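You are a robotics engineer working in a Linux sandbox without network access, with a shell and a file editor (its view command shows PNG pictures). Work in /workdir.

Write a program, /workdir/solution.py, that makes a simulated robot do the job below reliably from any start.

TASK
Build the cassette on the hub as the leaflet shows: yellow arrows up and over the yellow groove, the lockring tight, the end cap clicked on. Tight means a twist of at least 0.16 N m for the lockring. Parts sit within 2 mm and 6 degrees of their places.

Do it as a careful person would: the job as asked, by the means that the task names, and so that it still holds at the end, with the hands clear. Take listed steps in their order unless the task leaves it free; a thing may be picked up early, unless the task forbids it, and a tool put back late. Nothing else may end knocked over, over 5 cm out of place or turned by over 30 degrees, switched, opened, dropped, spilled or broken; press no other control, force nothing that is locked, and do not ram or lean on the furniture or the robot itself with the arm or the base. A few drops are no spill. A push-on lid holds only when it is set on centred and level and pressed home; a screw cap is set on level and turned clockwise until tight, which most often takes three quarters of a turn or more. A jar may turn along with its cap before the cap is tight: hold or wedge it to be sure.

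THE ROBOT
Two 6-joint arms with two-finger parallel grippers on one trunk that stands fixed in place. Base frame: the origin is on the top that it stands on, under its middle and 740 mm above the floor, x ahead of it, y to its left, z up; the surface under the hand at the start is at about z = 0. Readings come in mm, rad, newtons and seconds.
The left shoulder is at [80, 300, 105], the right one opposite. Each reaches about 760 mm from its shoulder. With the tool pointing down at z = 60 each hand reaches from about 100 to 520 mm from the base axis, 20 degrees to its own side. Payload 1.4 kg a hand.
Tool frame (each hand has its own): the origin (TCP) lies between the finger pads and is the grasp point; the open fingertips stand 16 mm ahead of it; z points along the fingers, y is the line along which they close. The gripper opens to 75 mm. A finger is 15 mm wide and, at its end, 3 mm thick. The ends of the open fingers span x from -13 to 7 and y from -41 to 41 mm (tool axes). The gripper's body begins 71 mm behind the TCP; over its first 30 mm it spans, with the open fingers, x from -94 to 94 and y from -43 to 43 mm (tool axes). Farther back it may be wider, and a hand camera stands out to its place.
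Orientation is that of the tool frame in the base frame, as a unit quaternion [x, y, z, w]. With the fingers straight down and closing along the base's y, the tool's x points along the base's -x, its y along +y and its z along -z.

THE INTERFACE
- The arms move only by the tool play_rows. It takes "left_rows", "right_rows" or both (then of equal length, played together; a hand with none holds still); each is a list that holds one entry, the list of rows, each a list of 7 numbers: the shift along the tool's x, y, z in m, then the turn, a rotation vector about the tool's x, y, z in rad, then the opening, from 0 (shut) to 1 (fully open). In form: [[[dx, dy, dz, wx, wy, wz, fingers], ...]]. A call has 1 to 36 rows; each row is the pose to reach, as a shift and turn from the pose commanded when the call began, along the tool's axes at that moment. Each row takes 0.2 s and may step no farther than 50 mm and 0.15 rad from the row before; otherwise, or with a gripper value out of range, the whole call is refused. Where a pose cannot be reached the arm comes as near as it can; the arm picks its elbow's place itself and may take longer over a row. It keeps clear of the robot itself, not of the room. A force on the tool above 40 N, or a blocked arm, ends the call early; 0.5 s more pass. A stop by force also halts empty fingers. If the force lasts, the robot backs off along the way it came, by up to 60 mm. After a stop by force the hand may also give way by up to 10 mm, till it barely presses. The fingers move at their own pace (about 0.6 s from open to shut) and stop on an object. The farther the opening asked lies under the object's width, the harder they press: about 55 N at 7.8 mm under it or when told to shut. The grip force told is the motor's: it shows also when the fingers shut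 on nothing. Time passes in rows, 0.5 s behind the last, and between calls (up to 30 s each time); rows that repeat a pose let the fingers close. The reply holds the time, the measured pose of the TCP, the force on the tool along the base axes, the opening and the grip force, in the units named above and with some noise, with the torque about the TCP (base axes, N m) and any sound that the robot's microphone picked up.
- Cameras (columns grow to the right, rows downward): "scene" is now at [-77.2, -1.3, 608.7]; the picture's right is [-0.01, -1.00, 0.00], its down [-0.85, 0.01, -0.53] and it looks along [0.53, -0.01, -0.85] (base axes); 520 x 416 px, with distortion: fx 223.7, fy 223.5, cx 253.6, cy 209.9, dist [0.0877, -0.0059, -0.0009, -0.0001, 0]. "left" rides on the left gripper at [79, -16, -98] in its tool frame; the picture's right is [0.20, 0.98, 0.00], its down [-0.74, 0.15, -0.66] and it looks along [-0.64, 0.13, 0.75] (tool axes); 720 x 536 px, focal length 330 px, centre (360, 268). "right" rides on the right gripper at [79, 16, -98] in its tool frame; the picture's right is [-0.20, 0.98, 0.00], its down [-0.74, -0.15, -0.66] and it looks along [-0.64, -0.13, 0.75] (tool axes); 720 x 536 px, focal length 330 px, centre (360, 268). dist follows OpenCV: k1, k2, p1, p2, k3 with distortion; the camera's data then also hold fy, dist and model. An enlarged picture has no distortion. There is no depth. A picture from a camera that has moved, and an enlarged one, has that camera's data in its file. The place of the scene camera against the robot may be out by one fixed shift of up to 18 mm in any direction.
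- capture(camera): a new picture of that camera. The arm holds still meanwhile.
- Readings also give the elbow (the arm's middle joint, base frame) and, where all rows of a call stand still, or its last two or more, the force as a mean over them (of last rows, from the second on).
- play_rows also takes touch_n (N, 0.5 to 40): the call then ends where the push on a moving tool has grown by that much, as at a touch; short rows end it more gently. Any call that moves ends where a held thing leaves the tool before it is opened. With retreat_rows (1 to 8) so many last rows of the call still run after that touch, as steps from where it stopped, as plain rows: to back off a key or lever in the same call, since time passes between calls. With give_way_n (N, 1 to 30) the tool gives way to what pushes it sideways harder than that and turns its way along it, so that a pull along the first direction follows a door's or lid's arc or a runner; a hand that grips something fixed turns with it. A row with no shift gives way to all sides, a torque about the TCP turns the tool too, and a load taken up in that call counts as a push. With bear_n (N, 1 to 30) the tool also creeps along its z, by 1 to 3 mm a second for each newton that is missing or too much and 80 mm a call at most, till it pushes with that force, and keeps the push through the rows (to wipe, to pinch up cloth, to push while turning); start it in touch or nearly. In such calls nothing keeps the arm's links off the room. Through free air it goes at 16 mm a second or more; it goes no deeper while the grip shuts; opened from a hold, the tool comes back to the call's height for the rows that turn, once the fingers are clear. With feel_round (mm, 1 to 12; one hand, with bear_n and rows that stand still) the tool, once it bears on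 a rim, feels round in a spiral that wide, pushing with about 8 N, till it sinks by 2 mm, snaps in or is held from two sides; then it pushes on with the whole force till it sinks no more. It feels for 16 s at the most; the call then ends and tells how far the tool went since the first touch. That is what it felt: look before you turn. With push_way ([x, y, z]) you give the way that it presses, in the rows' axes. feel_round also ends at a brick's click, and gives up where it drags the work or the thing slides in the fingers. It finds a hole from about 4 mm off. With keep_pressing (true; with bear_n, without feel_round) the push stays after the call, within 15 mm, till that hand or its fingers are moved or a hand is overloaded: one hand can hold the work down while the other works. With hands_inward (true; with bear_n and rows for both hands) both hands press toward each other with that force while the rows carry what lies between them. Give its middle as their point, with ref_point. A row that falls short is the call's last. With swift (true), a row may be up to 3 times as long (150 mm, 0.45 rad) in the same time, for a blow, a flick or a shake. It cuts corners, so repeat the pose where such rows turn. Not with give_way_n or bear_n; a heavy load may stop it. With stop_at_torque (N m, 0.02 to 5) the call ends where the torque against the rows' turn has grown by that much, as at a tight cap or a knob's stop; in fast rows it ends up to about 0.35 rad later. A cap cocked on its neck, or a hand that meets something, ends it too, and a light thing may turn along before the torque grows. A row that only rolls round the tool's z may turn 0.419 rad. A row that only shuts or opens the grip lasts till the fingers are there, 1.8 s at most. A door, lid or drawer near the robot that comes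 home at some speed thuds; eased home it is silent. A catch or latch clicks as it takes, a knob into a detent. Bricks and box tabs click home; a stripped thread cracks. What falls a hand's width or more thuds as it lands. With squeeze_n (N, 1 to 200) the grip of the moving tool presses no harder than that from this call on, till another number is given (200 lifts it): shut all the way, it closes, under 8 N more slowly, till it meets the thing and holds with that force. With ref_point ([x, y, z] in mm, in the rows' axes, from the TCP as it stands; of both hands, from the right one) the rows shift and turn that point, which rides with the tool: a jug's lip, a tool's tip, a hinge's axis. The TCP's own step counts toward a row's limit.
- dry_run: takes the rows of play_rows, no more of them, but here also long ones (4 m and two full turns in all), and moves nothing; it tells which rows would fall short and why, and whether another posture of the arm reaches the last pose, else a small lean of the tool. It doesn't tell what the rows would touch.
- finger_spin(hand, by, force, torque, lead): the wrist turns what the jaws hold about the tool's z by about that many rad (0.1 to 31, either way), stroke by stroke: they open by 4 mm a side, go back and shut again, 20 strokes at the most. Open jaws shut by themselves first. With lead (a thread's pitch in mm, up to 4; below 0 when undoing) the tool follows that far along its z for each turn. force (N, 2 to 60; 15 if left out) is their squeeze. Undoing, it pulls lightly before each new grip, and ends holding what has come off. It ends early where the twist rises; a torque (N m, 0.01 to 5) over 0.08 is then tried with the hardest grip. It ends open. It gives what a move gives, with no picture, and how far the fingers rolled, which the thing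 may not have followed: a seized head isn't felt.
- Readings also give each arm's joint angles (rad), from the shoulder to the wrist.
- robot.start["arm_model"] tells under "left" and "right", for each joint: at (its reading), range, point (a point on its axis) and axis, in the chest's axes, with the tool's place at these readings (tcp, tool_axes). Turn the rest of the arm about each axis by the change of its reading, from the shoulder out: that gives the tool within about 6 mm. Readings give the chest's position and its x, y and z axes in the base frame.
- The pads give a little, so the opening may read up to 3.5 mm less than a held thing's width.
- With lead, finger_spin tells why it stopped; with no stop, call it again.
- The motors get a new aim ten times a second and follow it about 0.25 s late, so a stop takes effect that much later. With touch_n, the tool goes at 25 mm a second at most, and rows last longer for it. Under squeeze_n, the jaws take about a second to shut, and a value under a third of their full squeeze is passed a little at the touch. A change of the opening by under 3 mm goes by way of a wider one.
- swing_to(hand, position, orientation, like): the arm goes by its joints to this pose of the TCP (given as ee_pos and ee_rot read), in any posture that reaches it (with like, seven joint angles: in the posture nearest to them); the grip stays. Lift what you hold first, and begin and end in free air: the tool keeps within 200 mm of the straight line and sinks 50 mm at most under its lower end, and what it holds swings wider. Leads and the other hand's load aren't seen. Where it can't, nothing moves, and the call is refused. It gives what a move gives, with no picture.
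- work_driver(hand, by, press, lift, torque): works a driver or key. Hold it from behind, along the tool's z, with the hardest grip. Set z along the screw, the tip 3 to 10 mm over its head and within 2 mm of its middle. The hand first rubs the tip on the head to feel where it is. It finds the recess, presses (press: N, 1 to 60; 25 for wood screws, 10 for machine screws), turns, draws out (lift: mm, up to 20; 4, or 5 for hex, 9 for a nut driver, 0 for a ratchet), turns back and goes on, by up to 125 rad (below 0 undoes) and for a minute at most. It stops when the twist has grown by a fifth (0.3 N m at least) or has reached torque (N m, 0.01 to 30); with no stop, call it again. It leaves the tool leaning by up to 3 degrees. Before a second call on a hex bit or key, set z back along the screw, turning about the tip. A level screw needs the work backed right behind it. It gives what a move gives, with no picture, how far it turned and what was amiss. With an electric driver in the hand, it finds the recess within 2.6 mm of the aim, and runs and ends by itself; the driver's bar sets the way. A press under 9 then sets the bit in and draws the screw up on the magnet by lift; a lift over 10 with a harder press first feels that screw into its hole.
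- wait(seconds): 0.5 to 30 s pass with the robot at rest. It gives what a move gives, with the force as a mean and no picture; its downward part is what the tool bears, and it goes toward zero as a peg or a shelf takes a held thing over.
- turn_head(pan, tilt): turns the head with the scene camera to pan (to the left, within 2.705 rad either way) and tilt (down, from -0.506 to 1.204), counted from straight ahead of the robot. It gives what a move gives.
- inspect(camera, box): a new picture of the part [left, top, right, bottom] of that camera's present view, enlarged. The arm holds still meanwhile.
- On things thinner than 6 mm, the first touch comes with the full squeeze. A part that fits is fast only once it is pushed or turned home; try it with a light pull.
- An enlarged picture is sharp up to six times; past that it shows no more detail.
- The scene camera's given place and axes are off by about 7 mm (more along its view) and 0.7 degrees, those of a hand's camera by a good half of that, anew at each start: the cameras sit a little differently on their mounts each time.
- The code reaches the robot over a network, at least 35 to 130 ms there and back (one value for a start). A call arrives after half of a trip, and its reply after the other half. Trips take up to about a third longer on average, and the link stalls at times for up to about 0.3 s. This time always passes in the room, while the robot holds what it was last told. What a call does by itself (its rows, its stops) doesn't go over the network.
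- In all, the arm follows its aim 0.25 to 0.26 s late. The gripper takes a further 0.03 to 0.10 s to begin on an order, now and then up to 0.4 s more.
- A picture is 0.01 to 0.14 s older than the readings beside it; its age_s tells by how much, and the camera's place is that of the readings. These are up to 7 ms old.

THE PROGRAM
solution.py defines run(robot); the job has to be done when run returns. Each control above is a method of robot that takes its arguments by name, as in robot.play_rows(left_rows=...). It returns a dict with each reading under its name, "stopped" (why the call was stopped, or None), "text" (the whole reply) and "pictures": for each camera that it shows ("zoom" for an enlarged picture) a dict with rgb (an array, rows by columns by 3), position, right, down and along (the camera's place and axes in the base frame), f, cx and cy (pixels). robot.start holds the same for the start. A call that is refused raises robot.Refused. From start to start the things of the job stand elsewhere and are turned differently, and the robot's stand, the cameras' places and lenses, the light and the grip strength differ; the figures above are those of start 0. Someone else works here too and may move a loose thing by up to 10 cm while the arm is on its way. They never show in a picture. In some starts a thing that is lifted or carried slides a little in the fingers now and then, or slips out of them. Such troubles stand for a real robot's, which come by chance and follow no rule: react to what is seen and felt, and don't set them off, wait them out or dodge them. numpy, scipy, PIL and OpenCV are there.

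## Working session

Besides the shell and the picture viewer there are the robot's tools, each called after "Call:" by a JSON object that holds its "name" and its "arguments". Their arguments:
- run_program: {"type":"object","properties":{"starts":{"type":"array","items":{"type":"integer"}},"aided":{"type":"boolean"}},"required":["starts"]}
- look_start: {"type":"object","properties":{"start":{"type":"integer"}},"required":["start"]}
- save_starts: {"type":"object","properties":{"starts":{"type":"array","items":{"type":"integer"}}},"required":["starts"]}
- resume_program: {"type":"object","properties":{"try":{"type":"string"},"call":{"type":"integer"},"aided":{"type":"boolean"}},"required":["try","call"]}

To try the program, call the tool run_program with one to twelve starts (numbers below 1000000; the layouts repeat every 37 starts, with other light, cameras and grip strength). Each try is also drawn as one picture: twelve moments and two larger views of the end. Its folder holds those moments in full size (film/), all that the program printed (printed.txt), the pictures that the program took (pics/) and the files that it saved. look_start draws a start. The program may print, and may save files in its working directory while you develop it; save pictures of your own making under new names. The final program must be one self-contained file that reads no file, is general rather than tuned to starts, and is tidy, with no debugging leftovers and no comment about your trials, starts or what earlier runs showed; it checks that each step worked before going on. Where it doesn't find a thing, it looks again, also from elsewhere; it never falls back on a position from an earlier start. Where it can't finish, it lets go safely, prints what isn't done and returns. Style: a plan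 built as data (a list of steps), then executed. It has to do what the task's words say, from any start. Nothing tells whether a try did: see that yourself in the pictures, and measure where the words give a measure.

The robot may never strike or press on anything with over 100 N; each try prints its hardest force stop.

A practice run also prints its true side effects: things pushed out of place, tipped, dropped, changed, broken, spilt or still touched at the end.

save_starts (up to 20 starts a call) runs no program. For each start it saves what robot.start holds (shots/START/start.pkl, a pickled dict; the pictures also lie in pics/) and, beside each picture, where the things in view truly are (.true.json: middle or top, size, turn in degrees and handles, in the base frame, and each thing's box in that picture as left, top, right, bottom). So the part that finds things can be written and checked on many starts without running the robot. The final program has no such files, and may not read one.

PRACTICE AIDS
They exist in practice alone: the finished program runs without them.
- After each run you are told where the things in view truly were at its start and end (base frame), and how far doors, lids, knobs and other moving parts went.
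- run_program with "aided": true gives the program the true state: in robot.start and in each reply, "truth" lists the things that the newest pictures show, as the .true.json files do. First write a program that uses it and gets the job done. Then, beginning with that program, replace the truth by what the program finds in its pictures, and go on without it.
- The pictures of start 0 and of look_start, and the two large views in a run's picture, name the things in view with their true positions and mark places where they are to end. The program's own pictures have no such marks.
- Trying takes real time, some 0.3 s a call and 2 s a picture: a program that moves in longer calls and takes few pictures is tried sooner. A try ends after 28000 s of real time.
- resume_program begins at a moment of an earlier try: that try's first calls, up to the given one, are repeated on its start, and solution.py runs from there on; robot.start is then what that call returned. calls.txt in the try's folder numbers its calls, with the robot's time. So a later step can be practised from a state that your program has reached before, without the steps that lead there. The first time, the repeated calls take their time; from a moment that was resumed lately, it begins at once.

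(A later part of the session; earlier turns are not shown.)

```bash
cd /workdir; python3 -c "
import json,pickle,os
for s in sorted(map(int,os.listdir('shots'))):
    seen={}
    for c in ['scene','right','left']:
        d=json.load(open(f'shots/{s}/pics/000_{c}.true.json'))
        for t in d['things']:
            seen[t['name']]=t
    st=pickle.load(open(f'shots/{s}/start.pkl','rb'))
    f=lambda n:(seen[n]['centre'],seen[n]['yaw']) if n in seen else None
    print(s,f('fifteen tooth sprocket'),f('fourteen tooth sprocket'),st['left_ee_pos'],st['right_ee_pos'],[n for n in seen if 'sprocket' not in n and 'spacer' not in n], round(st['pictures']['left']['f']),round(st['pictures']['right']['f']))
"
python3 -c "
import pickle,numpy as np
from PIL import Image
ims=[pickle.load(open(f'/workdir/shots/{s}/start.pkl','rb'))['pictures']['scene']['rgb'] for s in [0,4,6,8,12,13,14,15,16]]
Image.fromarray(np.vstack([np.hstack(ims[i:i+3]) for i in (0,3,6)])).save('/workdir/pics/m.png')
"
```

```text
0 ([278.0, 128.0, 40.0], 90.0) ([328.0, -210.0, 25.0], -122.0) [397.6, 298.1, 111.9] [398.3, -296.4, 119.1] [] 330 330
1 ([278.0, 128.0, 40.0], 90.0) ([328.0, -210.0, 25.0], -122.0) [397.7, 298.9, 111.3] [398.1, -296.5, 120.0] [] 330 330
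2 ([278.0, 128.0, 40.0], 90.0) ([328.0, -210.0, 25.0], -122.0) [397.2, 298.5, 103.8] [399.3, -295.7, 121.6] [] 330 330
3 ([278.0, 128.0, 40.0], 90.0) ([328.0, -210.0, 25.0], -122.0) [393.7, 296.3, 114.2] [398.6, -296.0, 118.0] [] 330 330
4 ([278.0, -172.0, 40.0], 90.0) ([328.0, -510.0, 25.0], -122.0) [397.6, 296.4, 118.9] [159.7, -540.7, 124.5] [] 330 330
5 ([278.0, 128.0, 40.0], 90.0) ([328.0, -210.0, 25.0], -122.0) [399.4, 298.3, 111.6] [398.8, -296.8, 119.1] [] 330 330
6 ([228.0, -222.0, 40.0], 90.0) ([278.0, -560.0, 25.0], -122.0) [397.8, 296.1, 112.0] [398.5, -296.7, 118.7] [] 330 330
7 ([228.0, -222.0, 40.0], 90.0) ([278.0, -560.0, 25.0], -122.0) [398.2, 296.2, 112.2] [398.5, -296.3, 118.9] [] 330 330
8 ([278.0, -122.0, 40.0], 90.0) ([328.0, -460.0, 25.0], -122.0) [392.4, 296.0, 115.3] [189.2, -629.4, 118.8] [] 330 330
9 ([278.0, 128.0, 40.0], 90.0) ([328.0, -210.0, 25.0], -122.0) [396.8, 298.0, 111.8] [398.4, -296.8, 119.1] [] 330 330
10 ([278.0, 128.0, 40.0], 90.0) ([328.0, -210.0, 25.0], -122.0) [396.5, 299.6, 118.7] [398.6, -297.2, 119.1] [] 330 330
11 ([278.0, 128.0, 40.0], 90.0) ([328.0, -210.0, 25.0], -122.0) [398.1, 297.1, 112.2] [399.2, -296.2, 119.0] [] 330 330
12 ([128.0, -222.0, 40.0], 90.0) ([178.0, -560.0, 25.0], -122.0) [388.4, 219.9, 125.7] [385.6, -221.0, 126.9] [] 330 330
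13 ([278.0, 128.0, 40.0], 90.0) ([328.0, -210.0, 25.0], -122.0) [398.3, 297.9, 112.2] [399.3, -296.5, 118.8] [] 330 330
14 ([278.0, 128.0, 40.0], 90.0) ([328.0, -210.0, 25.0], -122.0) [398.4, 297.4, 108.8] [398.6, -296.4, 119.2] [] 330 330
15 ([278.0, -222.0, 40.0], 90.0) ([328.0, -560.0, 25.0], -122.0) [396.9, 296.5, 112.4] [187.0, -629.7, 121.1] [] 330 330
16 ([278.0, 128.0, 40.0], 90.0) ([328.0, -210.0, 25.0], -122.0) [397.5, 296.7, 111.3] [399.1, -296.8, 118.1] [] 330 330
17 ([278.0, 128.0, 40.0], 90.0) ([328.0, -210.0, 25.0], -122.0) [398.4, 298.3, 109.8] [398.9, -296.6, 117.0] [] 330 330
18 ([278.0, 128.0, 40.0], 90.0) ([328.0, -210.0, 25.0], -122.0) [400.2, 297.3, 110.3] [398.5, -296.8, 119.4] [] 330 330
19 ([278.0, -222.0, 40.0], 90.0) ([328.0, -560.0, 25.0], -122.0) [397.9, 296.8, 112.0] [189.8, -627.3, 117.8] [] 330 330
20 ([278.0, 128.0, 40.0], 90.0) ([328.0, -210.0, 25.0], -122.0) [399.4, 296.7, 110.1] [398.4, -296.6, 117.7] [] 330 330
21 ([278.0, 128.0, 40.0], 90.0) ([328.0, -210.0, 25.0], -122.0) [399.1, 297.2, 114.7] [396.1, -297.0, 122.2] [] 330 330
22 ([178.0, -222.0, 40.0], 90.0) ([228.0, -560.0, 25.0], -122.0) [397.5, 296.4, 113.6] [397.0, -296.5, 120.9] [] 330 330
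23 ([278.0, 128.0, 40.0], 90.0) ([328.0, -210.0, 25.0], -122.0) [396.9, 296.7, 109.7] [398.4, -296.3, 116.5] [] 330 330
24 ([278.0, 128.0, 40.0], 90.0) ([328.0, -210.0, 25.0], -122.0) [397.8, 298.0, 112.7] [398.7, -296.2, 119.0] [] 330 330
25 ([278.0, 128.0, 40.0], 90.0) ([328.0, -210.0, 25.0], -122.0) [396.6, 297.2, 111.6] [399.3, -296.4, 118.3] [] 330 330
26 ([278.0, 128.0, 40.0], 90.0) ([328.0, -210.0, 25.0], -122.0) [396.6, 298.2, 111.8] [398.0, -296.0, 118.9] [] 330 330
27 ([278.0, -222.0, 40.0], 90.0) ([328.0, -560.0, 25.0], -122.0) [398.0, 296.3, 112.3] [189.1, -626.7, 121.1] [] 330 330
28 ([278.0, -122.0, 40.0], 90.0) ([328.0, -460.0, 25.0], -122.0) [398.0, 296.5, 113.3] [187.5, -630.3, 119.0] [] 330 330
29 ([278.0, 128.0, 40.0], 90.0) ([328.0, -210.0, 25.0], -122.0) [397.4, 296.4, 112.0] [399.0, -296.7, 118.5] [] 330 330
30 ([278.0, 128.0, 40.0], 90.0) ([328.0, -210.0, 25.0], -122.0) [398.7, 295.9, 121.0] [397.5, -296.6, 125.3] [] 330 330
31 ([278.0, 128.0, 40.0], 90.0) ([328.0, -210.0, 25.0], -122.0) [398.7, 297.8, 109.1] [399.2, -296.7, 118.6] [] 330 330
32 ([278.0, 128.0, 40.0], 90.0) ([328.0, -210.0, 25.0], -122.0) [398.4, 297.2, 112.4] [398.2, -296.4, 118.9] [] 330 330
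33 ([278.0, 128.0, 40.0], 90.0) ([328.0, -210.0, 25.0], -122.0) [393.0, 299.2, 126.1] [395.1, -296.7, 124.1] [] 330 330
34 ([278.0, 128.0, 40.0], 90.0) ([328.0, -210.0, 25.0], -122.0) [400.3, 296.4, 112.1] [398.9, -296.4, 119.3] [] 330 330
35 ([278.0, -172.0, 40.0], 90.0) ([328.0, -510.0, 25.0], -122.0) [397.0, 297.2, 121.2] [85.9, -642.7, 127.3] [] 330 330
36 ([278.0, 128.0, 40.0], 90.0) ([328.0, -210.0, 25.0], -122.0) [398.2, 296.6, 111.9] [398.5, -296.1, 118.9] [] 330 330
37 ([278.0, 128.0, 40.0], 90.0) ([328.0, -210.0, 25.0], -122.0) [396.3, 298.0, 111.9] [398.7, -296.3, 119.1] [] 330 330
41 ([278.0, -172.0, 40.0], 90.0) ([328.0, -510.0, 25.0], -122.0) [398.1, 296.1, 124.1] [159.8, -539.0, 124.6] [] 330 330
43 ([228.0, -222.0, 40.0], 90.0) ([278.0, -560.0, 25.0], -122.0) [397.9, 296.2, 111.7] [398.5, -296.7, 118.8] [] 330 330
```

View /workdir/pics/m.png

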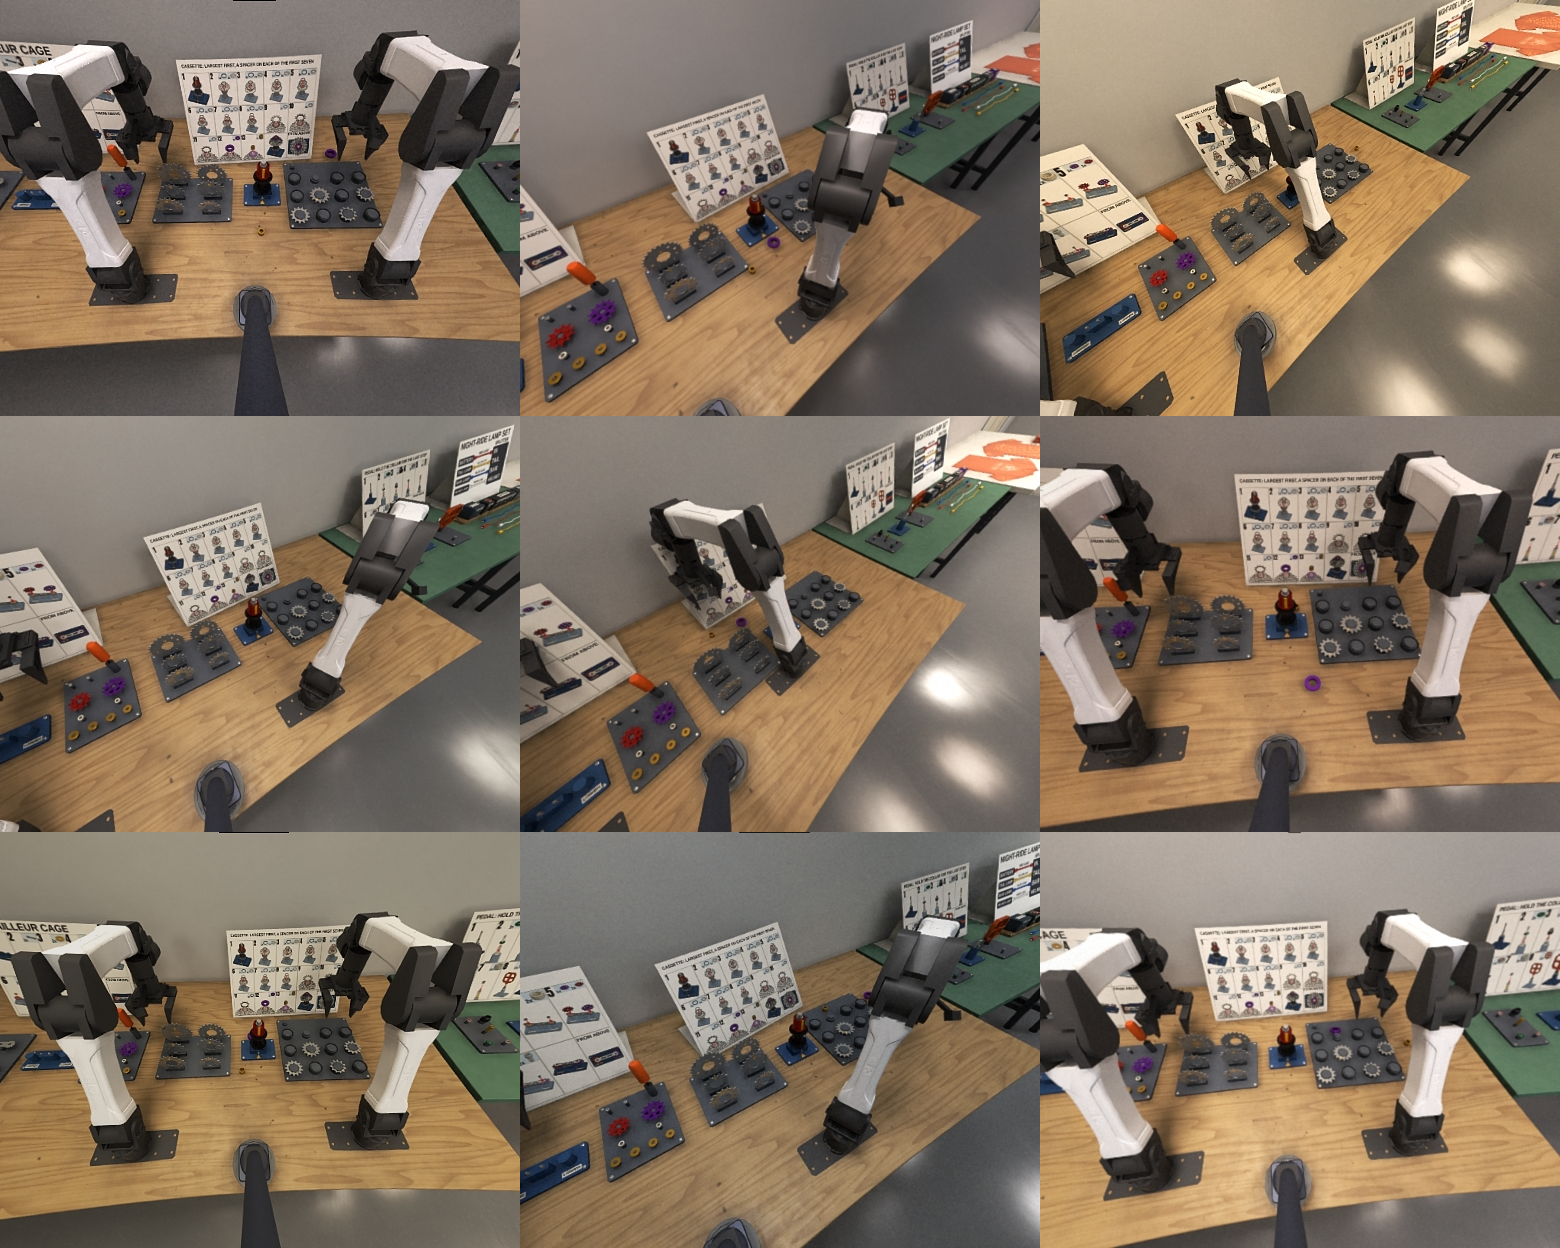

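```bash
cd /workdir; cat > solution.py <<'EOF'
import numpy as np
def run(robot):
    print(robot.start.keys())
    print(robot.start.get('truth'))
    for box in ([175,55,260,120],[245,50,330,115],[178,105,263,170],[243,105,328,170],[222,150,307,215],[150,155,240,225],[280,150,385,232]):
        r=robot.inspect(camera='scene',box=box)
        p=r['pictures']['zoom']
        print({k:(v if k!='rgb' else v.shape) for k,v in p.items()})
        print(r.get('truth'))
    print(r['text'])
EOF
```

```text
(no output)
```

Call:
{"name": "run_program", "arguments": {"starts": [0], "aided": true}}

```text
start 0: the program ran to its end; ended at 1 s after 7 calls; force stops 0; side effects: none; picture: runs/005_start0/film.png
truly, at the start (base frame, mm): twenty-five tooth sprocket middle [387.0, 243.0, 61.0], turned 90.0 degrees; cassette spacer middle [256.0, -210.0, 25.0], turned -90.0 degrees; twenty-three tooth sprocket middle [388.0, 128.0, 57.0], turned 90.0 degrees; cassette spacer middle [256.0, -350.0, 25.0], turned -90.0 degrees; twenty-one tooth sprocket middle [333.0, 128.0, 53.0], turned 90.0 degrees; cassette spacer middle [328.0, -140.0, 25.0], turned -90.0 degrees; nineteen tooth sprocket middle [278.0, 243.0, 49.0], turned 90.0 degrees; cassette spacer middle [328.0, -280.0, 25.0], turned -90.0 degrees; seventeen tooth sprocket middle [333.0, 243.0, 44.0], turned 90.0 degrees; cassette spacer middle [400.0, -140.0, 25.0], turned -90.0 degrees; fifteen tooth sprocket middle [278.0, 128.0, 40.0], turned 90.0 degrees; cassette spacer middle [400.0, -280.0, 25.0], turned -90.0 degrees; fourteen tooth sprocket middle [328.0, -210.0, 25.0], turned -122.0 degrees; cassette spacer middle [400.0, -350.0, 25.0], turned -90.0 degrees; thirteen tooth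 sprocket middle [256.0, -140.0, 25.0], turned -99.0 degrees; twelve tooth sprocket middle [328.0, -350.0, 26.0], turned -76.0 degrees
truly, at the end (base frame, mm): twenty-five tooth sprocket middle [387.0, 243.0, 61.0], turned 90.0 degrees; cassette spacer middle [256.0, -210.0, 25.0], turned -90.0 degrees; twenty-three tooth sprocket middle [388.0, 128.0, 57.0], turned 90.0 degrees; cassette spacer middle [256.0, -350.0, 25.0], turned -90.0 degrees; twenty-one tooth sprocket middle [333.0, 128.0, 53.0], turned 90.0 degrees; cassette spacer middle [328.0, -140.0, 25.0], turned -90.0 degrees; nineteen tooth sprocket middle [278.0, 243.0, 49.0], turned 90.0 degrees; cassette spacer middle [328.0, -280.0, 25.0], turned -90.0 degrees; seventeen tooth sprocket middle [333.0, 243.0, 44.0], turned 90.0 degrees; cassette spacer middle [400.0, -140.0, 25.0], turned -90.0 degrees; fifteen tooth sprocket middle [278.0, 128.0, 40.0], turned 90.0 degrees; cassette spacer middle [400.0, -280.0, 25.0], turned -90.0 degrees; fourteen tooth sprocket middle [328.0, -210.0, 25.0], turned -122.0 degrees; cassette spacer middle [400.0, -350.0, 25.0], turned -90.0 degrees; thirteen tooth sprocket middle [256.0, -140.0, 25.0], turned -99.0 degrees; twelve tooth sprocket middle [328.0, -350.0, 26.0], turned -76.0 degrees
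y([ 0.5297, -0.0079, -0.8481]), 'f': 1143.8, 'cx': -133.8, 'cy': 304.1, 'age_s': 0.03, 'rgb': (417, 520, 3)}
[{'name': 'twenty-five tooth sprocket', 'centre': [387.0, 243.0, 61.0], 'size': [105.0, 105.0, 2.0], 'yaw': 90.0, 'tilt': 91, 'foot_top_z': [8.0, 113.0]}, {'name': 'cassette spacer', 'centre': [256.0, -210.0, 25.0], 'size': [43.0, 42.0, 2.0], 'yaw': -90.0, 'tilt': 0, 'foot_top_z': [24.0, 27.0]}, {'name': 'twenty-three tooth sprocket', 'centre': [388.0, 128.0, 57.0], 'size': [97.0, 97.0, 2.0], 'yaw': 90.0, 'tilt': 90, 'foot_top_z': [7.0, 106.0]}, {'name': 'cassette spacer', 'centre': [256.0, -350.0, 25.0], 'size': [43.0, 42.0, 2.0], 'yaw': -90.0, 'tilt': 0, 'foot_top_z': [24.0, 27.0]}, {'name': 'twenty-one tooth sprocket', 'centre': [333.0, 128.0, 53.0], 'size': [89.0, 89.0, 2.0], 'yaw': 90.0, 'tilt': 90, 'foot_top_z': [7.0, 98.0]}, {'name': 'cassette spacer', 'centre': [328.0, -140.0, 25.0], 'size': [43.0, 42.0, 2.0], 'yaw': -90.0, 'tilt': 0, 'foot_top_z': [24.0, 27.0]}, {'name': 'nineteen tooth sprocket', 'centre': [278.0, 243.0, 49.0], 'size': [81.0, 81.0, 2.0], 'yaw': 90.0, 'tilt': 90, 'foot_top_z': [8.0, 89.0]}, {'name': 'cassette spacer', 'centre': [328.0, -280.0, 25.0], 'size': [43.0, 42.0, 2.0], 'yaw': -90.0, 'tilt': 0, 'foot_top_z': [24.0, 27.0]}, {'name': 'seventeen tooth sprocket', 'centre': [333.0, 243.0, 44.0], 'size': [73.0, 73.0, 2.0], 'yaw': 90.0, 'tilt': 90, 'foot_top_z': [8.0, 81.0]}, {'name': 'cassette spacer', 'centre': [400.0, -140.0, 25.0], 'size': [43.0, 42.0, 2.0], 'yaw': -90.0, 'tilt': 0, 'foot_top_z': [24.0, 27.0]}, {'name': 'fifteen tooth sprocket', 'centre': [278.0, 128.0, 40.0], 'size': [65.0, 65.0, 2.0], 'yaw': 90.0, 'tilt': 90, 'foot_top_z': [7.0, 73.0]}, {'name': 'cassette spacer', 'centre': [400.0, -280.0, 25.0], 'size': [43.0, 42.0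, 2.0], 'yaw': -90.0, 'tilt': 0, 'foot_top_z': [24.0, 27.0]}, {'name': 'fourteen tooth sprocket', 'centre': [328.0, -210.0, 25.0], 'size': [61.0, 61.0, 2.0], 'yaw': -122.0, 'tilt': 0, 'foot_top_z': [24.0, 26.0]}, {'name': 'cassette spacer', 'centre': [400.0, -350.0, 25.0], 'size': [43.0, 42.0, 2.0], 'yaw': -90.0, 'tilt': 0, 'foot_top_z': [24.0, 27.0]}, {'name': 'thirteen tooth sprocket', 'centre': [256.0, -140.0, 25.0], 'size': [57.0, 57.0, 2.0], 'yaw': -99.0, 'tilt': 0, 'foot_top_z': [24.0, 26.0]}, {'name': 'twelve tooth sprocket', 'centre': [328.0, -350.0, 26.0], 'size': [53.0, 53.0, 4.0], 'yaw': -76.0, 'tilt': 0, 'foot_top_z': [24.0, 28.0]}]
5.11 times; it has an f, cx and cy of its own
```

```bash
cd /workdir; ls runs/005_start0 runs/005_start0/pics; cat > mont.py <<'EOF'
import sys,numpy as np
from PIL import Image
# usage: mont.py out cols scale files...
out=sys.argv[1];cols=int(sys.argv[2]);sc=float(sys.argv[3]);fs=sys.argv[4:]
ims=[Image.open(f).convert('RGB') for f in fs]
ims=[i.resize((int(i.width*sc),int(i.height*sc)),Image.LANCZOS) for i in ims]
w=max(i.width for i in ims);h=max(i.height for i in ims)
rows=(len(ims)+cols-1)//cols
M=Image.new('RGB',(w*cols,h*rows))
for k,i in enumerate(ims): M.paste(i,((k%cols)*w,(k//cols)*h))
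M.save(out)
EOF
python3 mont.py pics/m.png 2 1.4 $(ls runs/005_start0/pics/*zoom*.png | head -4); python3 mont.py pics/m2.png 3 1 $(ls runs/005_start0/pics/*zoom*.png | tail -3)
```

```text
runs/005_start0:
calls.txt
film
film.png
pics
printed.txt
solution.py

runs/005_start0/pics:
000_left.json
000_left.png
000_right.json
000_right.png
000_scene.json
000_scene.png
001_zoom.json
001_zoom.png
002_zoom.json
002_zoom.png
003_zoom.json
003_zoom.png
004_zoom.json
004_zoom.png
005_zoom.json
005_zoom.png
006_zoom.json
006_zoom.png
007_zoom.json
007_zoom.png
```

View /workdir/pics/m.png

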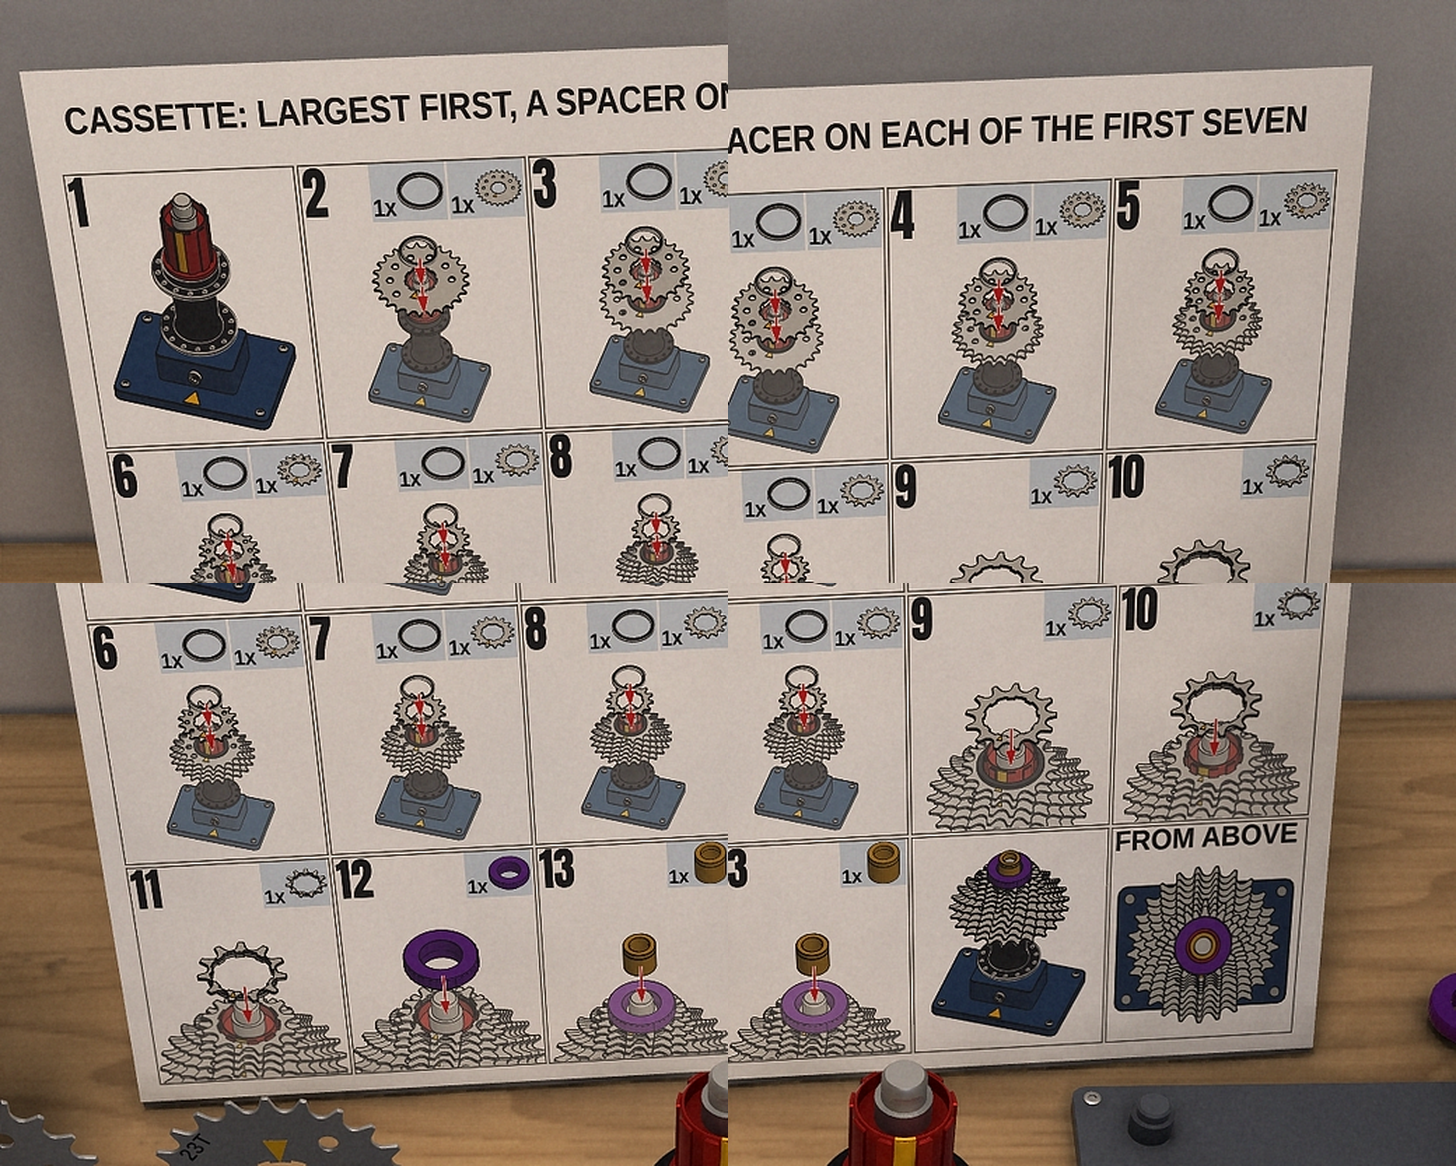

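View /workdir/pics/m2.png

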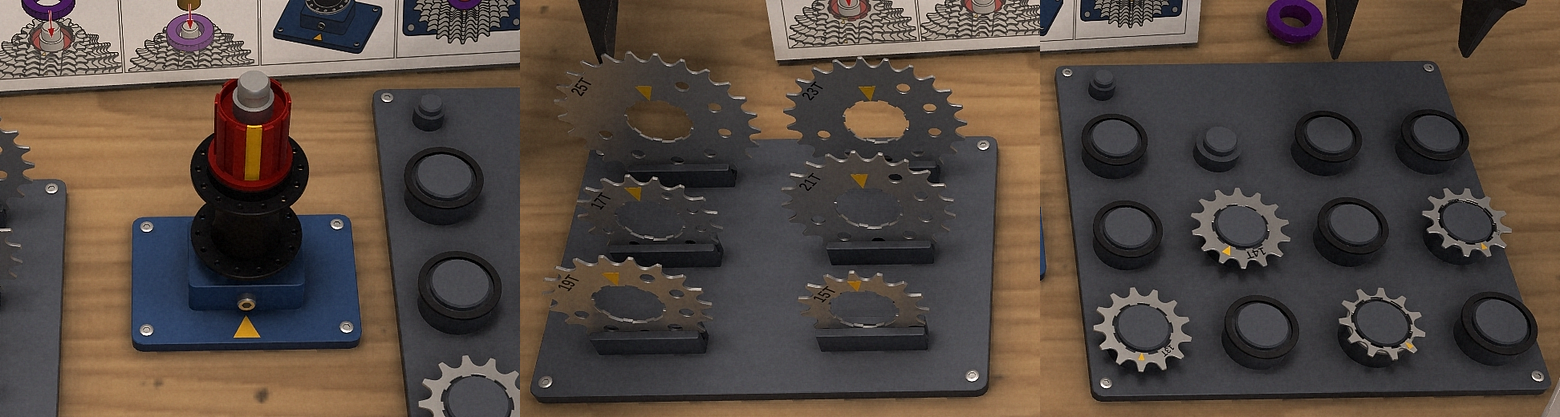

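```bash
cd /workdir
cat > kin.py <<'EOF'
import numpy as np
from scipy.spatial.transform import Rotation as Rot
def rv(v): 
    v=np.asarray(v,float); a=np.linalg.norm(v)
    if a<1e-12: return np.eye(3)
    k=v/a; K=np.array([[0,-k[2],k[1]],[k[2],0,-k[0]],[-k[1],k[0],0]])
    return np.eye(3)+np.sin(a)*K+(1-np.cos(a))*K@K
def logr(R): return Rot.from_matrix(R).as_rotvec()
J=[0,1,3,4,5,6]
class Kin:
    def __init__(s,start,hand):
        m=start['arm_model'][hand]; c=np.array(start['chest position'])
        s.at=np.array(m['at'])[J]; s.rng=np.array(m['range'])[J]
        s.pt=np.array(m['point'])[J]+c; s.ax=np.array(m['axis'])[J]; s.ax/=np.linalg.norm(s.ax,axis=1)[:,None]
        s.tcp=np.array(m['tcp'])+c; s.R=Rot.from_matrix(np.array(m['tool_axes']).T).as_matrix()
    def fk(s,q,full=False):
        R=np.eye(3); t=np.zeros(3); P=[];A=[]
        for i in range(6):
            P.append(R@s.pt[i]+t); A.append(R@s.ax[i])
            Ri=rv(s.ax[i]*(q[i]-s.at[i])); t=t+R@(s.pt[i]-Ri@s.pt[i]); R=R@Ri
        p=R@s.tcp+t; Rt=R@s.R
        return (p,Rt,np.array(P),np.array(A)) if full else (p,Rt)
    def ik(s,p,R,q0,it=60,margin=0.0):
        q=np.array(q0,float)
        for _ in range(it):
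            pp,RR,P,A=s.fk(q,True)
            e=np.r_[p-pp,200*logr(R@RR.T)]
            if np.linalg.norm(e)<0.02: break
            Jm=np.vstack([np.cross(A,pp-P).T,200*A.T])
            d=Jm.T@np.linalg.solve(Jm@Jm.T+25*np.eye(6),e)
            d*=min(1,0.5/np.abs(d).max())
            q=np.clip(q+d,s.rng[:,0]+margin,s.rng[:,1]-margin)
        return q,np.linalg.norm(e)
EOF
python3 -c "
import pickle,numpy as np
from kin import *
np.set_printoptions(precision=2,suppress=True)
s=pickle.load(open('shots/0/start.pkl','rb'))
for h in ('left','right'):
    k=Kin(s,h)
    print(k.fk(k.at)[0], s[h+'_ee_pos'])
    p,R,P,A=k.fk([0,0,np.pi/2,0,np.pi/2,0],True); print(p,R,P,A,sep='\n')
s=pickle.load(open('shots/35/start.pkl','rb'))
print(k.fk(np.array(s['right_joint angles'])[J]), s['right_ee_pos'],Rot.from_quat(s['right_ee_rot']).as_matrix(),s['right_joint angles'])
"
```

```text
[397.4 298.1 111.9] [397.6, 298.1, 111.9]
[565.11 300.03 385.11]
[[-0.  0.  1.]
 [-0.  1. -0.]
 [-1. -0. -0.]]
[[ 59.8  300.    64.2 ]
 [ 79.8  299.95 105.1 ]
 [ 79.8  299.95 369.16]
 [324.79 300.01 429.18]
 [398.85 300.01 468.71]
 [434.12 299.95 429.17]]
[[ 0.  0. -1.]
 [-0.  1.  0.]
 [-0.  1.  0.]
 [-0.  1. -0.]
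 [ 0. -0.  1.]
 [-1.  0.  0.]]
[ 398.3 -296.5  119.1] [398.3, -296.4, 119.1]
[ 565.1  -300.01  385.09]
[[ 0.  0.  1.]
 [-0.  1. -0.]
 [-1. -0.  0.]]
[[  59.8  -300.     64.2 ]
 [  79.8  -299.93  105.1 ]
 [  79.78 -299.98  369.09]
 [ 324.8  -300.01  429.12]
 [ 398.76 -300.05  468.62]
 [ 434.04 -300.    429.14]]
[[ 0.  0.  1.]
 [ 0.  1.  0.]
 [ 0.  1.  0.]
 [ 0.  1.  0.]
 [-0. -0. -1.]
 [ 1. -0.  0.]]
(array([  85.72, -642.73,  127.26]), array([[-1.  ,  0.  , -0.  ],
       [ 0.  ,  1.  , -0.01],
       [ 0.  , -0.01, -1.  ]])) [85.9, -642.7, 127.3] [[-1.    0.   -0.  ]
 [ 0.    1.   -0.01]
 [ 0.   -0.01 -1.  ]] [-1.367, 0.29, 0.0, 1.484, 1.358, 1.576, -1.365]
```

```bash
cd /workdir; cat > lib0.py <<'EOF'
import numpy as np, pickle, time
from scipy.spatial.transform import Rotation as Rot
np.set_printoptions(precision=2,suppress=True,linewidth=150)
def rv(v): return Rot.from_rotvec(np.asarray(v,float)).as_matrix()
def logr(R): return Rot.from_matrix(R).as_rotvec()
DOWN=np.diag([-1.,1,-1])
def Rz(d): return rv([0,0,np.radians(d)])
def Ry(d): return rv([0,np.radians(d),0])
def Rx(d): return rv([np.radians(d),0,0])
class Arm:
    def __init__(s,robot,h):
        s.r=robot;s.h=h;s.read(robot.start);s.cp=s.p.copy();s.cR=s.R.copy();s.g=min(1,s.w/75)
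    def read(s,r):
        h=s.h;s.p=np.array(r[h+'_ee_pos']);s.R=Rot.from_quat(r[h+'_ee_rot']).as_matrix()
        s.f=np.array(r[h+'_contact_force']);s.tq=np.array(r[h+'_wrist_torque']);s.w=r[h+'_width'];s.q=np.array(r[h+'_joint angles']);s.last=r
    def swing(s,p,R,like=None):
        kw={} if like is None else dict(like=[float(x) for x in like])
        r=s.r.swing_to(hand=s.h,position=[float(x) for x in p],orientation=[float(x) for x in Rot.from_matrix(R).as_quat()],**kw)
        s.read(r);s.cp=np.array(p,float);s.cR=R.copy();return r
    def rows(s,poses,**kw):
        rows=[[*map(float,s.cR.T@(np.array(p)-s.cp)/1000),*map(float,logr(s.cR.T@R)),float(g)] for p,R,g in poses]
        r=s.r.play_rows(**{s.h+'_rows':[rows]},**kw);s.read(r)
        s.cp=np.array(poses[-1][0],float);s.cR=poses[-1][1].copy();s.g=poses[-1][2];return r
    def go(s,p=None,R=None,g=None,step=30,hold=0,**kw):
        p=s.cp if p is None else np.array(p,float);R=s.cR if R is None else R;g=s.g if g is None else g
        w=logr(R@s.cR.T);n=int(max(1,np.ceil(np.linalg.norm(p-s.cp)/step),np.ceil(np.linalg.norm(w)/0.14)))
        P=[(s.cp+(p-s.cp)*k/n,rv(w*k/n)@s.cR,g) for k in range(1,n+1)]+[(p,R,g)]*hold
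        return s.rows(P,**kw)
    def show(s,t=''):
        print(t,'cmd',s.cp,'err',s.p-s.cp,'rot',np.degrees(logr(s.R@s.cR.T)),'f',s.f,'w',s.w,s.last['stopped'])
def proj(pic,P):
    d=np.asarray(P,float)-pic['position'];z=d@pic['along']
    return np.stack([pic['cx']+pic['f']*(d@pic['right'])/z,pic['cy']+pic['f']*(d@pic['down'])/z],-1)
EOF
cat lib0.py > solution.py; cat >> solution.py <<'EOF'
def zoom(robot,cam,pic,P,z):
    u,v=proj(pic,P);w,h=360/z,268/z
    u=np.clip(u,w,720-w);v=np.clip(v,h,536-h)
    return robot.inspect(camera=cam,box=[float(u-w),float(v-h),float(u+w),float(v+h)])['pictures']['zoom']
def run(robot):
    A=Arm(robot,'right')
    r=A.swing([400,-300,180],DOWN);A.show();print(r['text']);print(r['pictures'].keys())
    r=A.go([330,-12,160],DOWN);A.show();print(r['text']);print(r['pictures'].keys())
    pic=robot.capture(camera='right')['pictures']['right']
    zoom(robot,'right',pic,[330,-12,100],2.5)
    r=A.go([410,-12,150],DOWN);A.show()
    pic=robot.capture(camera='right')['pictures']['right']
    zoom(robot,'right',pic,[330,-12,100],2.5)
    r=A.go([330,-210,60],DOWN);A.show()
    pic=robot.capture(camera='right')['pictures']['right']
    zoom(robot,'right',pic,[328,-210,25],3)
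    r=A.go([390,-210,60],DOWN);A.show()
    pic=robot.capture(camera='right')['pictures']['right']
    zoom(robot,'right',pic,[328,-210,25],2)
    r=A.go([330,-210,60],DOWN,g=0,hold=3);A.show()
    pic=robot.capture(camera='right')['pictures']['right']
EOF
```

```text
(no output)
```

Call:
{"name": "run_program", "arguments": {"starts": [0]}}

```text
start 0: the program crashed; ended at 0 s after 1 calls; force stops 0; side effects: none; picture: runs/006_start0/film.png
truly, at the start (base frame, mm): twenty-five tooth sprocket middle [387.0, 243.0, 61.0], turned 90.0 degrees; cassette spacer middle [256.0, -210.0, 25.0], turned -90.0 degrees; twenty-three tooth sprocket middle [388.0, 128.0, 57.0], turned 90.0 degrees; cassette spacer middle [256.0, -350.0, 25.0], turned -90.0 degrees; twenty-one tooth sprocket middle [333.0, 128.0, 53.0], turned 90.0 degrees; cassette spacer middle [328.0, -140.0, 25.0], turned -90.0 degrees; nineteen tooth sprocket middle [278.0, 243.0, 49.0], turned 90.0 degrees; cassette spacer middle [328.0, -280.0, 25.0], turned -90.0 degrees; seventeen tooth sprocket middle [333.0, 243.0, 44.0], turned 90.0 degrees; cassette spacer middle [400.0, -140.0, 25.0], turned -90.0 degrees; fifteen tooth sprocket middle [278.0, 128.0, 40.0], turned 90.0 degrees; cassette spacer middle [400.0, -280.0, 25.0], turned -90.0 degrees; fourteen tooth sprocket middle [328.0, -210.0, 25.0], turned -122.0 degrees; cassette spacer middle [400.0, -350.0, 25.0], turned -90.0 degrees; thirteen tooth sprocket middle [256.0, -140.0, 25.0], turned -99.0 degrees; twelve tooth sprocket middle [328.0, -350.0, 26.0], turned -76.0 degrees
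truly, at the end (base frame, mm): twenty-five tooth sprocket middle [387.0, 243.0, 61.0], turned 90.0 degrees; cassette spacer middle [256.0, -210.0, 25.0], turned -90.0 degrees; twenty-three tooth sprocket middle [388.0, 128.0, 57.0], turned 90.0 degrees; cassette spacer middle [256.0, -350.0, 25.0], turned -90.0 degrees; twenty-one tooth sprocket middle [333.0, 128.0, 53.0], turned 90.0 degrees; cassette spacer middle [328.0, -140.0, 25.0], turned -90.0 degrees; nineteen tooth sprocket middle [278.0, 243.0, 49.0], turned 90.0 degrees; cassette spacer middle [328.0, -280.0, 25.0], turned -90.0 degrees; seventeen tooth sprocket middle [333.0, 243.0, 44.0], turned 90.0 degrees; cassette spacer middle [400.0, -140.0, 25.0], turned -90.0 degrees; fifteen tooth sprocket middle [278.0, 128.0, 40.0], turned 90.0 degrees; cassette spacer middle [400.0, -280.0, 25.0], turned -90.0 degrees; fourteen tooth sprocket middle [328.0, -210.0, 25.0], turned -122.0 degrees; cassette spacer middle [400.0, -350.0, 25.0], turned -90.0 degrees; thirteen tooth sprocket middle [256.0, -140.0, 25.0], turned -99.0 degrees; twelve tooth sprocket middle [328.0, -350.0, 26.0], turned -76.0 degrees
Traceback (most recent call last):
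  File "solution.py", line 40, in run
    r=A.swing([400,-300,180],DOWN);A.show();print(r['text']);print(r['pictures'].keys())
  File "solution.py", line 18, in swing
    r=s.r.swing_to(hand=s.h,position=[float(x) for x in p],orientation=[float(x) for x in Rot.from_matrix(R).as_quat()],**kw)
Refused: it found no way there; nothing moved
```

```bash
cd /workdir; python3 -c "
import pickle,numpy as np
from kin import *
s=pickle.load(open('shots/0/start.pkl','rb'))
k=Kin(s,'right')
DOWN=np.diag([-1.,1,-1])
for yaw in (0,90):
  print('yaw',yaw)
  for r in (80,100,130,160,200,250,300,350,400,450,500,530):
    out=[]
    for z in (25,60,100,120,140,160,180,200,220):
        q,e=k.ik(np.array([60+r,-300,z]),rv([0,0,np.radians(yaw)])@DOWN,k.at,it=200)
        out.append('%5.2f'%q[3] if e<0.5 else ' (%2.0f)'%e)
    print(r,*out)
"
```

```text
yaw 0
80  1.08  1.23  1.40  1.47  ( 2)  (25)  (49)  (76)  (106)
100  1.02  1.18  1.35  1.42  1.50  (12)  (36)  (62)  (92)
130  0.96  1.12  1.29  1.37  1.45  1.52  (20)  (46)  (76)
160  0.93  1.08  1.25  1.33  1.41  1.49  ( 9)  (35)  (65)
200  0.91  1.06  1.22  1.30  1.38  1.46  ( 1)  (27)  (58)
250  0.92  1.06  1.22  1.30  1.38  1.46  ( 2)  (30)  (63)
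300  0.97  1.10  1.26  1.34  1.42  1.50  (16)  (50)  (98)
350  1.05  1.18  1.33  1.42  1.50  (19)  (59)  (171)  (126)
400  1.18  1.31  1.48  (14)  (63)  (155)  (160)  (166)  (169)
450  1.40  (23)  (73)  (110)  (116)  (121)  (126)  (130)  (135)
500  (45)  (59)  (74)  (81)  (88)  (95)  (102)  (109)  (115)
530  (45)  (56)  (70)  (77)  (85)  (92)  (100)  (107)  (115)
yaw 90
80  1.19  1.34  1.49  ( 7)  (29)  (52)  (76)  (104)  (136)
100  1.12  1.28  1.44  1.51  (13)  (36)  (61)  (87)  (119)
130  1.04  1.20  1.36  1.44  1.51  (16)  (40)  (66)  (96)
160  0.97  1.14  1.30  1.38  1.46  1.54  (24)  (50)  (79)
200  0.92  1.08  1.25  1.33  1.41  1.49  ( 9)  (35)  (64)
250  0.91  1.06  1.22  1.30  1.38  1.46  1.54  (27)  (57)
300  0.93  1.07  1.22  1.30  1.38  1.46  ( 3)  (31)  (65)
350  0.98  1.11  1.27  1.35  1.43  1.51  (20)  (55)  (106)
400  1.07  1.20  1.35  1.44  1.52  (28)  (71)  (107)  (191)
450  1.21  1.34  1.52  (29)  (115)  (57)  (149)  (159)  (163)
500  1.47  (38)  (91)  (103)  (109)  (114)  (119)  (123)  (128)
530  (34)  (63)  (77)  (84)  (90)  (96)  (102)  (108)  (114)
```

```bash
cd /workdir; sed -i 's/A.swing(\[400,-300,180\],DOWN)/A.swing([380,-290,140],DOWN)/; s/A.go(\[330,-12,160\],DOWN)/A.go([320,-40,155],Rz(20)@DOWN)/; s/A.go(\[410,-12,150\],DOWN)/A.go([400,-12,175],Rz(30)@Ry(-20)@DOWN)/; s/    r=A.go(\[330,-210,60\],DOWN);A.show()/    A.go([330,-210,160],DOWN);r=A.go([330,-210,60],DOWN);A.show()/' solution.py; tail -16 solution.py
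```

```text
    A=Arm(robot,'right')
    r=A.swing([380,-290,140],DOWN);A.show();print(r['text']);print(r['pictures'].keys())
    r=A.go([320,-40,155],Rz(20)@DOWN);A.show();print(r['text']);print(r['pictures'].keys())
    pic=robot.capture(camera='right')['pictures']['right']
    zoom(robot,'right',pic,[330,-12,100],2.5)
    r=A.go([400,-12,175],Rz(30)@Ry(-20)@DOWN);A.show()
    pic=robot.capture(camera='right')['pictures']['right']
    zoom(robot,'right',pic,[330,-12,100],2.5)
    A.go([330,-210,160],DOWN);r=A.go([330,-210,60],DOWN);A.show()
    pic=robot.capture(camera='right')['pictures']['right']
    zoom(robot,'right',pic,[328,-210,25],3)
    r=A.go([390,-210,60],DOWN);A.show()
    pic=robot.capture(camera='right')['pictures']['right']
    zoom(robot,'right',pic,[328,-210,25],2)
    r=A.go([330,-210,60],DOWN,g=0,hold=3);A.show()
    pic=robot.capture(camera='right')['pictures']['right']
```

Call:
{"name": "run_program", "arguments": {"starts": [0]}}

```text
start 0: the program ran to its end; ended at 12 s after 16 calls; force stops 2, the hardest at 48 N; side effects: none; picture: runs/007_start0/film.png
truly, at the start (base frame, mm): twenty-five tooth sprocket middle [387.0, 243.0, 61.0], turned 90.0 degrees; cassette spacer middle [256.0, -210.0, 25.0], turned -90.0 degrees; twenty-three tooth sprocket middle [388.0, 128.0, 57.0], turned 90.0 degrees; cassette spacer middle [256.0, -350.0, 25.0], turned -90.0 degrees; twenty-one tooth sprocket middle [333.0, 128.0, 53.0], turned 90.0 degrees; cassette spacer middle [328.0, -140.0, 25.0], turned -90.0 degrees; nineteen tooth sprocket middle [278.0, 243.0, 49.0], turned 90.0 degrees; cassette spacer middle [328.0, -280.0, 25.0], turned -90.0 degrees; seventeen tooth sprocket middle [333.0, 243.0, 44.0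], turned 90.0 degrees; cassette spacer middle [400.0, -140.0, 25.0], turned -90.0 degrees; fifteen tooth sprocket middle [278.0, 128.0, 40.0], turned 90.0 degrees; cassette spacer middle [400.0, -280.0, 25.0], turned -90.0 degrees; fourteen tooth sprocket middle [328.0, -210.0, 25.0], turned -122.0 degrees; cassette spacer middle [400.0, -350.0, 25.0], turned -90.0 degrees; thirteen tooth sprocket middle [256.0, -140.0, 25.0], turned -99.0 degrees; twelve tooth sprocket middle [328.0, -350.0, 26.0], turned -76.0 degrees
truly, at the end (base frame, mm): twenty-five tooth sprocket middle [387.0, 243.0, 61.0], turned 90.0 degrees; cassette spacer middle [256.0, -210.0, 25.0], turned -90.0 degrees; twenty-three tooth sprocket middle [388.0, 128.0, 57.0], turned 90.0 degrees; cassette spacer middle [256.0, -350.0, 25.0], turned -90.0 degrees; twenty-one tooth sprocket middle [333.0, 128.0, 53.0], turned 90.0 degrees; cassette spacer middle [328.0, -140.0, 25.0], turned -90.0 degrees; nineteen tooth sprocket middle [278.0, 243.0, 49.0], turned 90.0 degrees; cassette spacer middle [328.0, -280.0, 25.0], turned -90.0 degrees; seventeen tooth sprocket middle [333.0, 243.0, 44.0], turned 90.0 degrees; cassette spacer middle [400.0, -140.0, 25.0], turned -90.0 degrees; fifteen tooth sprocket middle [278.0, 128.0, 40.0], turned 90.0 degrees; cassette spacer middle [400.0, -280.0, 25.0], turned -90.0 degrees; fourteen tooth sprocket middle [328.0, -210.0, 25.0], turned -122.0 degrees; cassette spacer middle [400.0, -350.0, 25.0], turned -90.0 degrees; thirteen tooth sprocket middle [256.0, -140.0, 25.0], turned -99.0 degrees; twelve tooth sprocket middle [328.0, -350.0, 26.0], turned -76.0 degrees
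 cmd [ 380. -290.  140.] err [ 2.5 -0.4 -1.5] rot [ 0.   -0.11  0.23] f [7.1 0.4 2.4] w 75.0 None
clock: 0.9
left_ee_pos: [397.6, 298.1, 111.9]
left_ee_rot: [-0.002, 1.0, -0.002, -0.011]
left_contact_force: [0.7, 0.0, 0.5]
left_wrist_torque: [-0.03, -0.01, -0.04]
left_width: 75.0
left_gripper_force: 0.0
left_joint angles: [0.002, 0.45, 0.0, 1.328, 1.386, 1.567, 0.009]
left_elbow: [195.1, 300.0, 342.9]
right_ee_pos: [382.5, -290.4, 138.5]
right_ee_rot: [-0.002, 1.0, 0.0, 0.001]
right_contact_force: [7.1, 0.4, 2.4]
right_wrist_torque: [0.03, 0.02, 0.05]
right_width: 75.0
right_gripper_force: 0.0
right_joint angles: [0.026, 0.37, 0.0, 1.33, 1.44, 1.571, 0.024]
right_elbow: [174.9, -296.9, 351.1]
chest position: [-0.2, -0.0, 105.1]
chest axes: [[1.0, 0.0, 0.0], [0.0, 1.0, 0.0], [0.0, 0.0, 1.0]]
head pan, tilt: [-0.016, 1.012]
dict_keys([])
 cmd [320. -40. 155.] err [  6.6 -30.8  -4.2] rot [ 0.57 -0.6  -2.05] f [-3.  -1.6 -1.6] w 75.0 None
clock: 3.3
left_ee_pos: [397.6, 298.1, 111.9]
left_ee_rot: [-0.002, 1.0, -0.002, -0.011]
left_contact_force: [-0.4, -0.1, -0.2]
left_wrist_torque: [0.02, 0.03, 0.01]
left_width: 75.0
left_gripper_force: 0.0
left_joint angles: [0.002, 0.45, 0.0, 1.328, 1.386, 1.567, 0.009]
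left_elbow: [195.1, 300.0, 342.9]
right_ee_pos: [326.6, -70.8, 150.8]
right_ee_rot: [-0.156, 0.988, 0.004, 0.006]
right_contact_force: [-3.0, -1.6, -1.6]
right_wrist_torque: [0.04, 0.02, 0.02]
right_width: 75.0
right_gripper_force: 0.0
right_joint angles: [0.667, 0.482, 0.0, 1.119, 1.527, 1.571, 0.354]
right_elbow: [171.9, -212.1, 339.1]
right hand out of reach, approached as far as the arm can: row 9 (row 9: joint 4 at its end (1 is at the shoulder); short by 30.0 mm and 0.035 rad)
right joints allow a turn about the tool's z of: [1.745, -2.443]
chest position: [-0.2, -0.0, 105.1]
chest axes: [[1.0, 0.0, 0.0], [0.0, 1.0, 0.0], [0.0, 0.0, 1.0]]
head pan, tilt: [-0.016, 1.012]
dict_keys([])
 cmd [400. -12. 175.] err [-51.9 -53.9 -18.5] rot [-7.01 13.22  0.77] f [-6.2  1.  -1.3] w 75.0 None
 cmd [ 330. -210.   60.] err [ -3.5 132.1  85.1] rot [24.87 -3.12 10.3 ] f [1.6 0.  2.8] w 75.0 stopped in row 4 (right hand): the force on the tool passed its limit at 48 N (the readings are from after the stop); the commanded pose is now the measured one
 cmd [ 390. -210.   60.] err [-52.6 131.7  82.9] rot [21.02  8.55 11.09] f [-17.9  -4.8  -5.4] w 74.8 None
 cmd [ 330. -210.   60.] err [  4.  136.   73.8] rot [24.63 -3.01  9.83] f [1.1 0.7 0.5] w 0.0 None
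```

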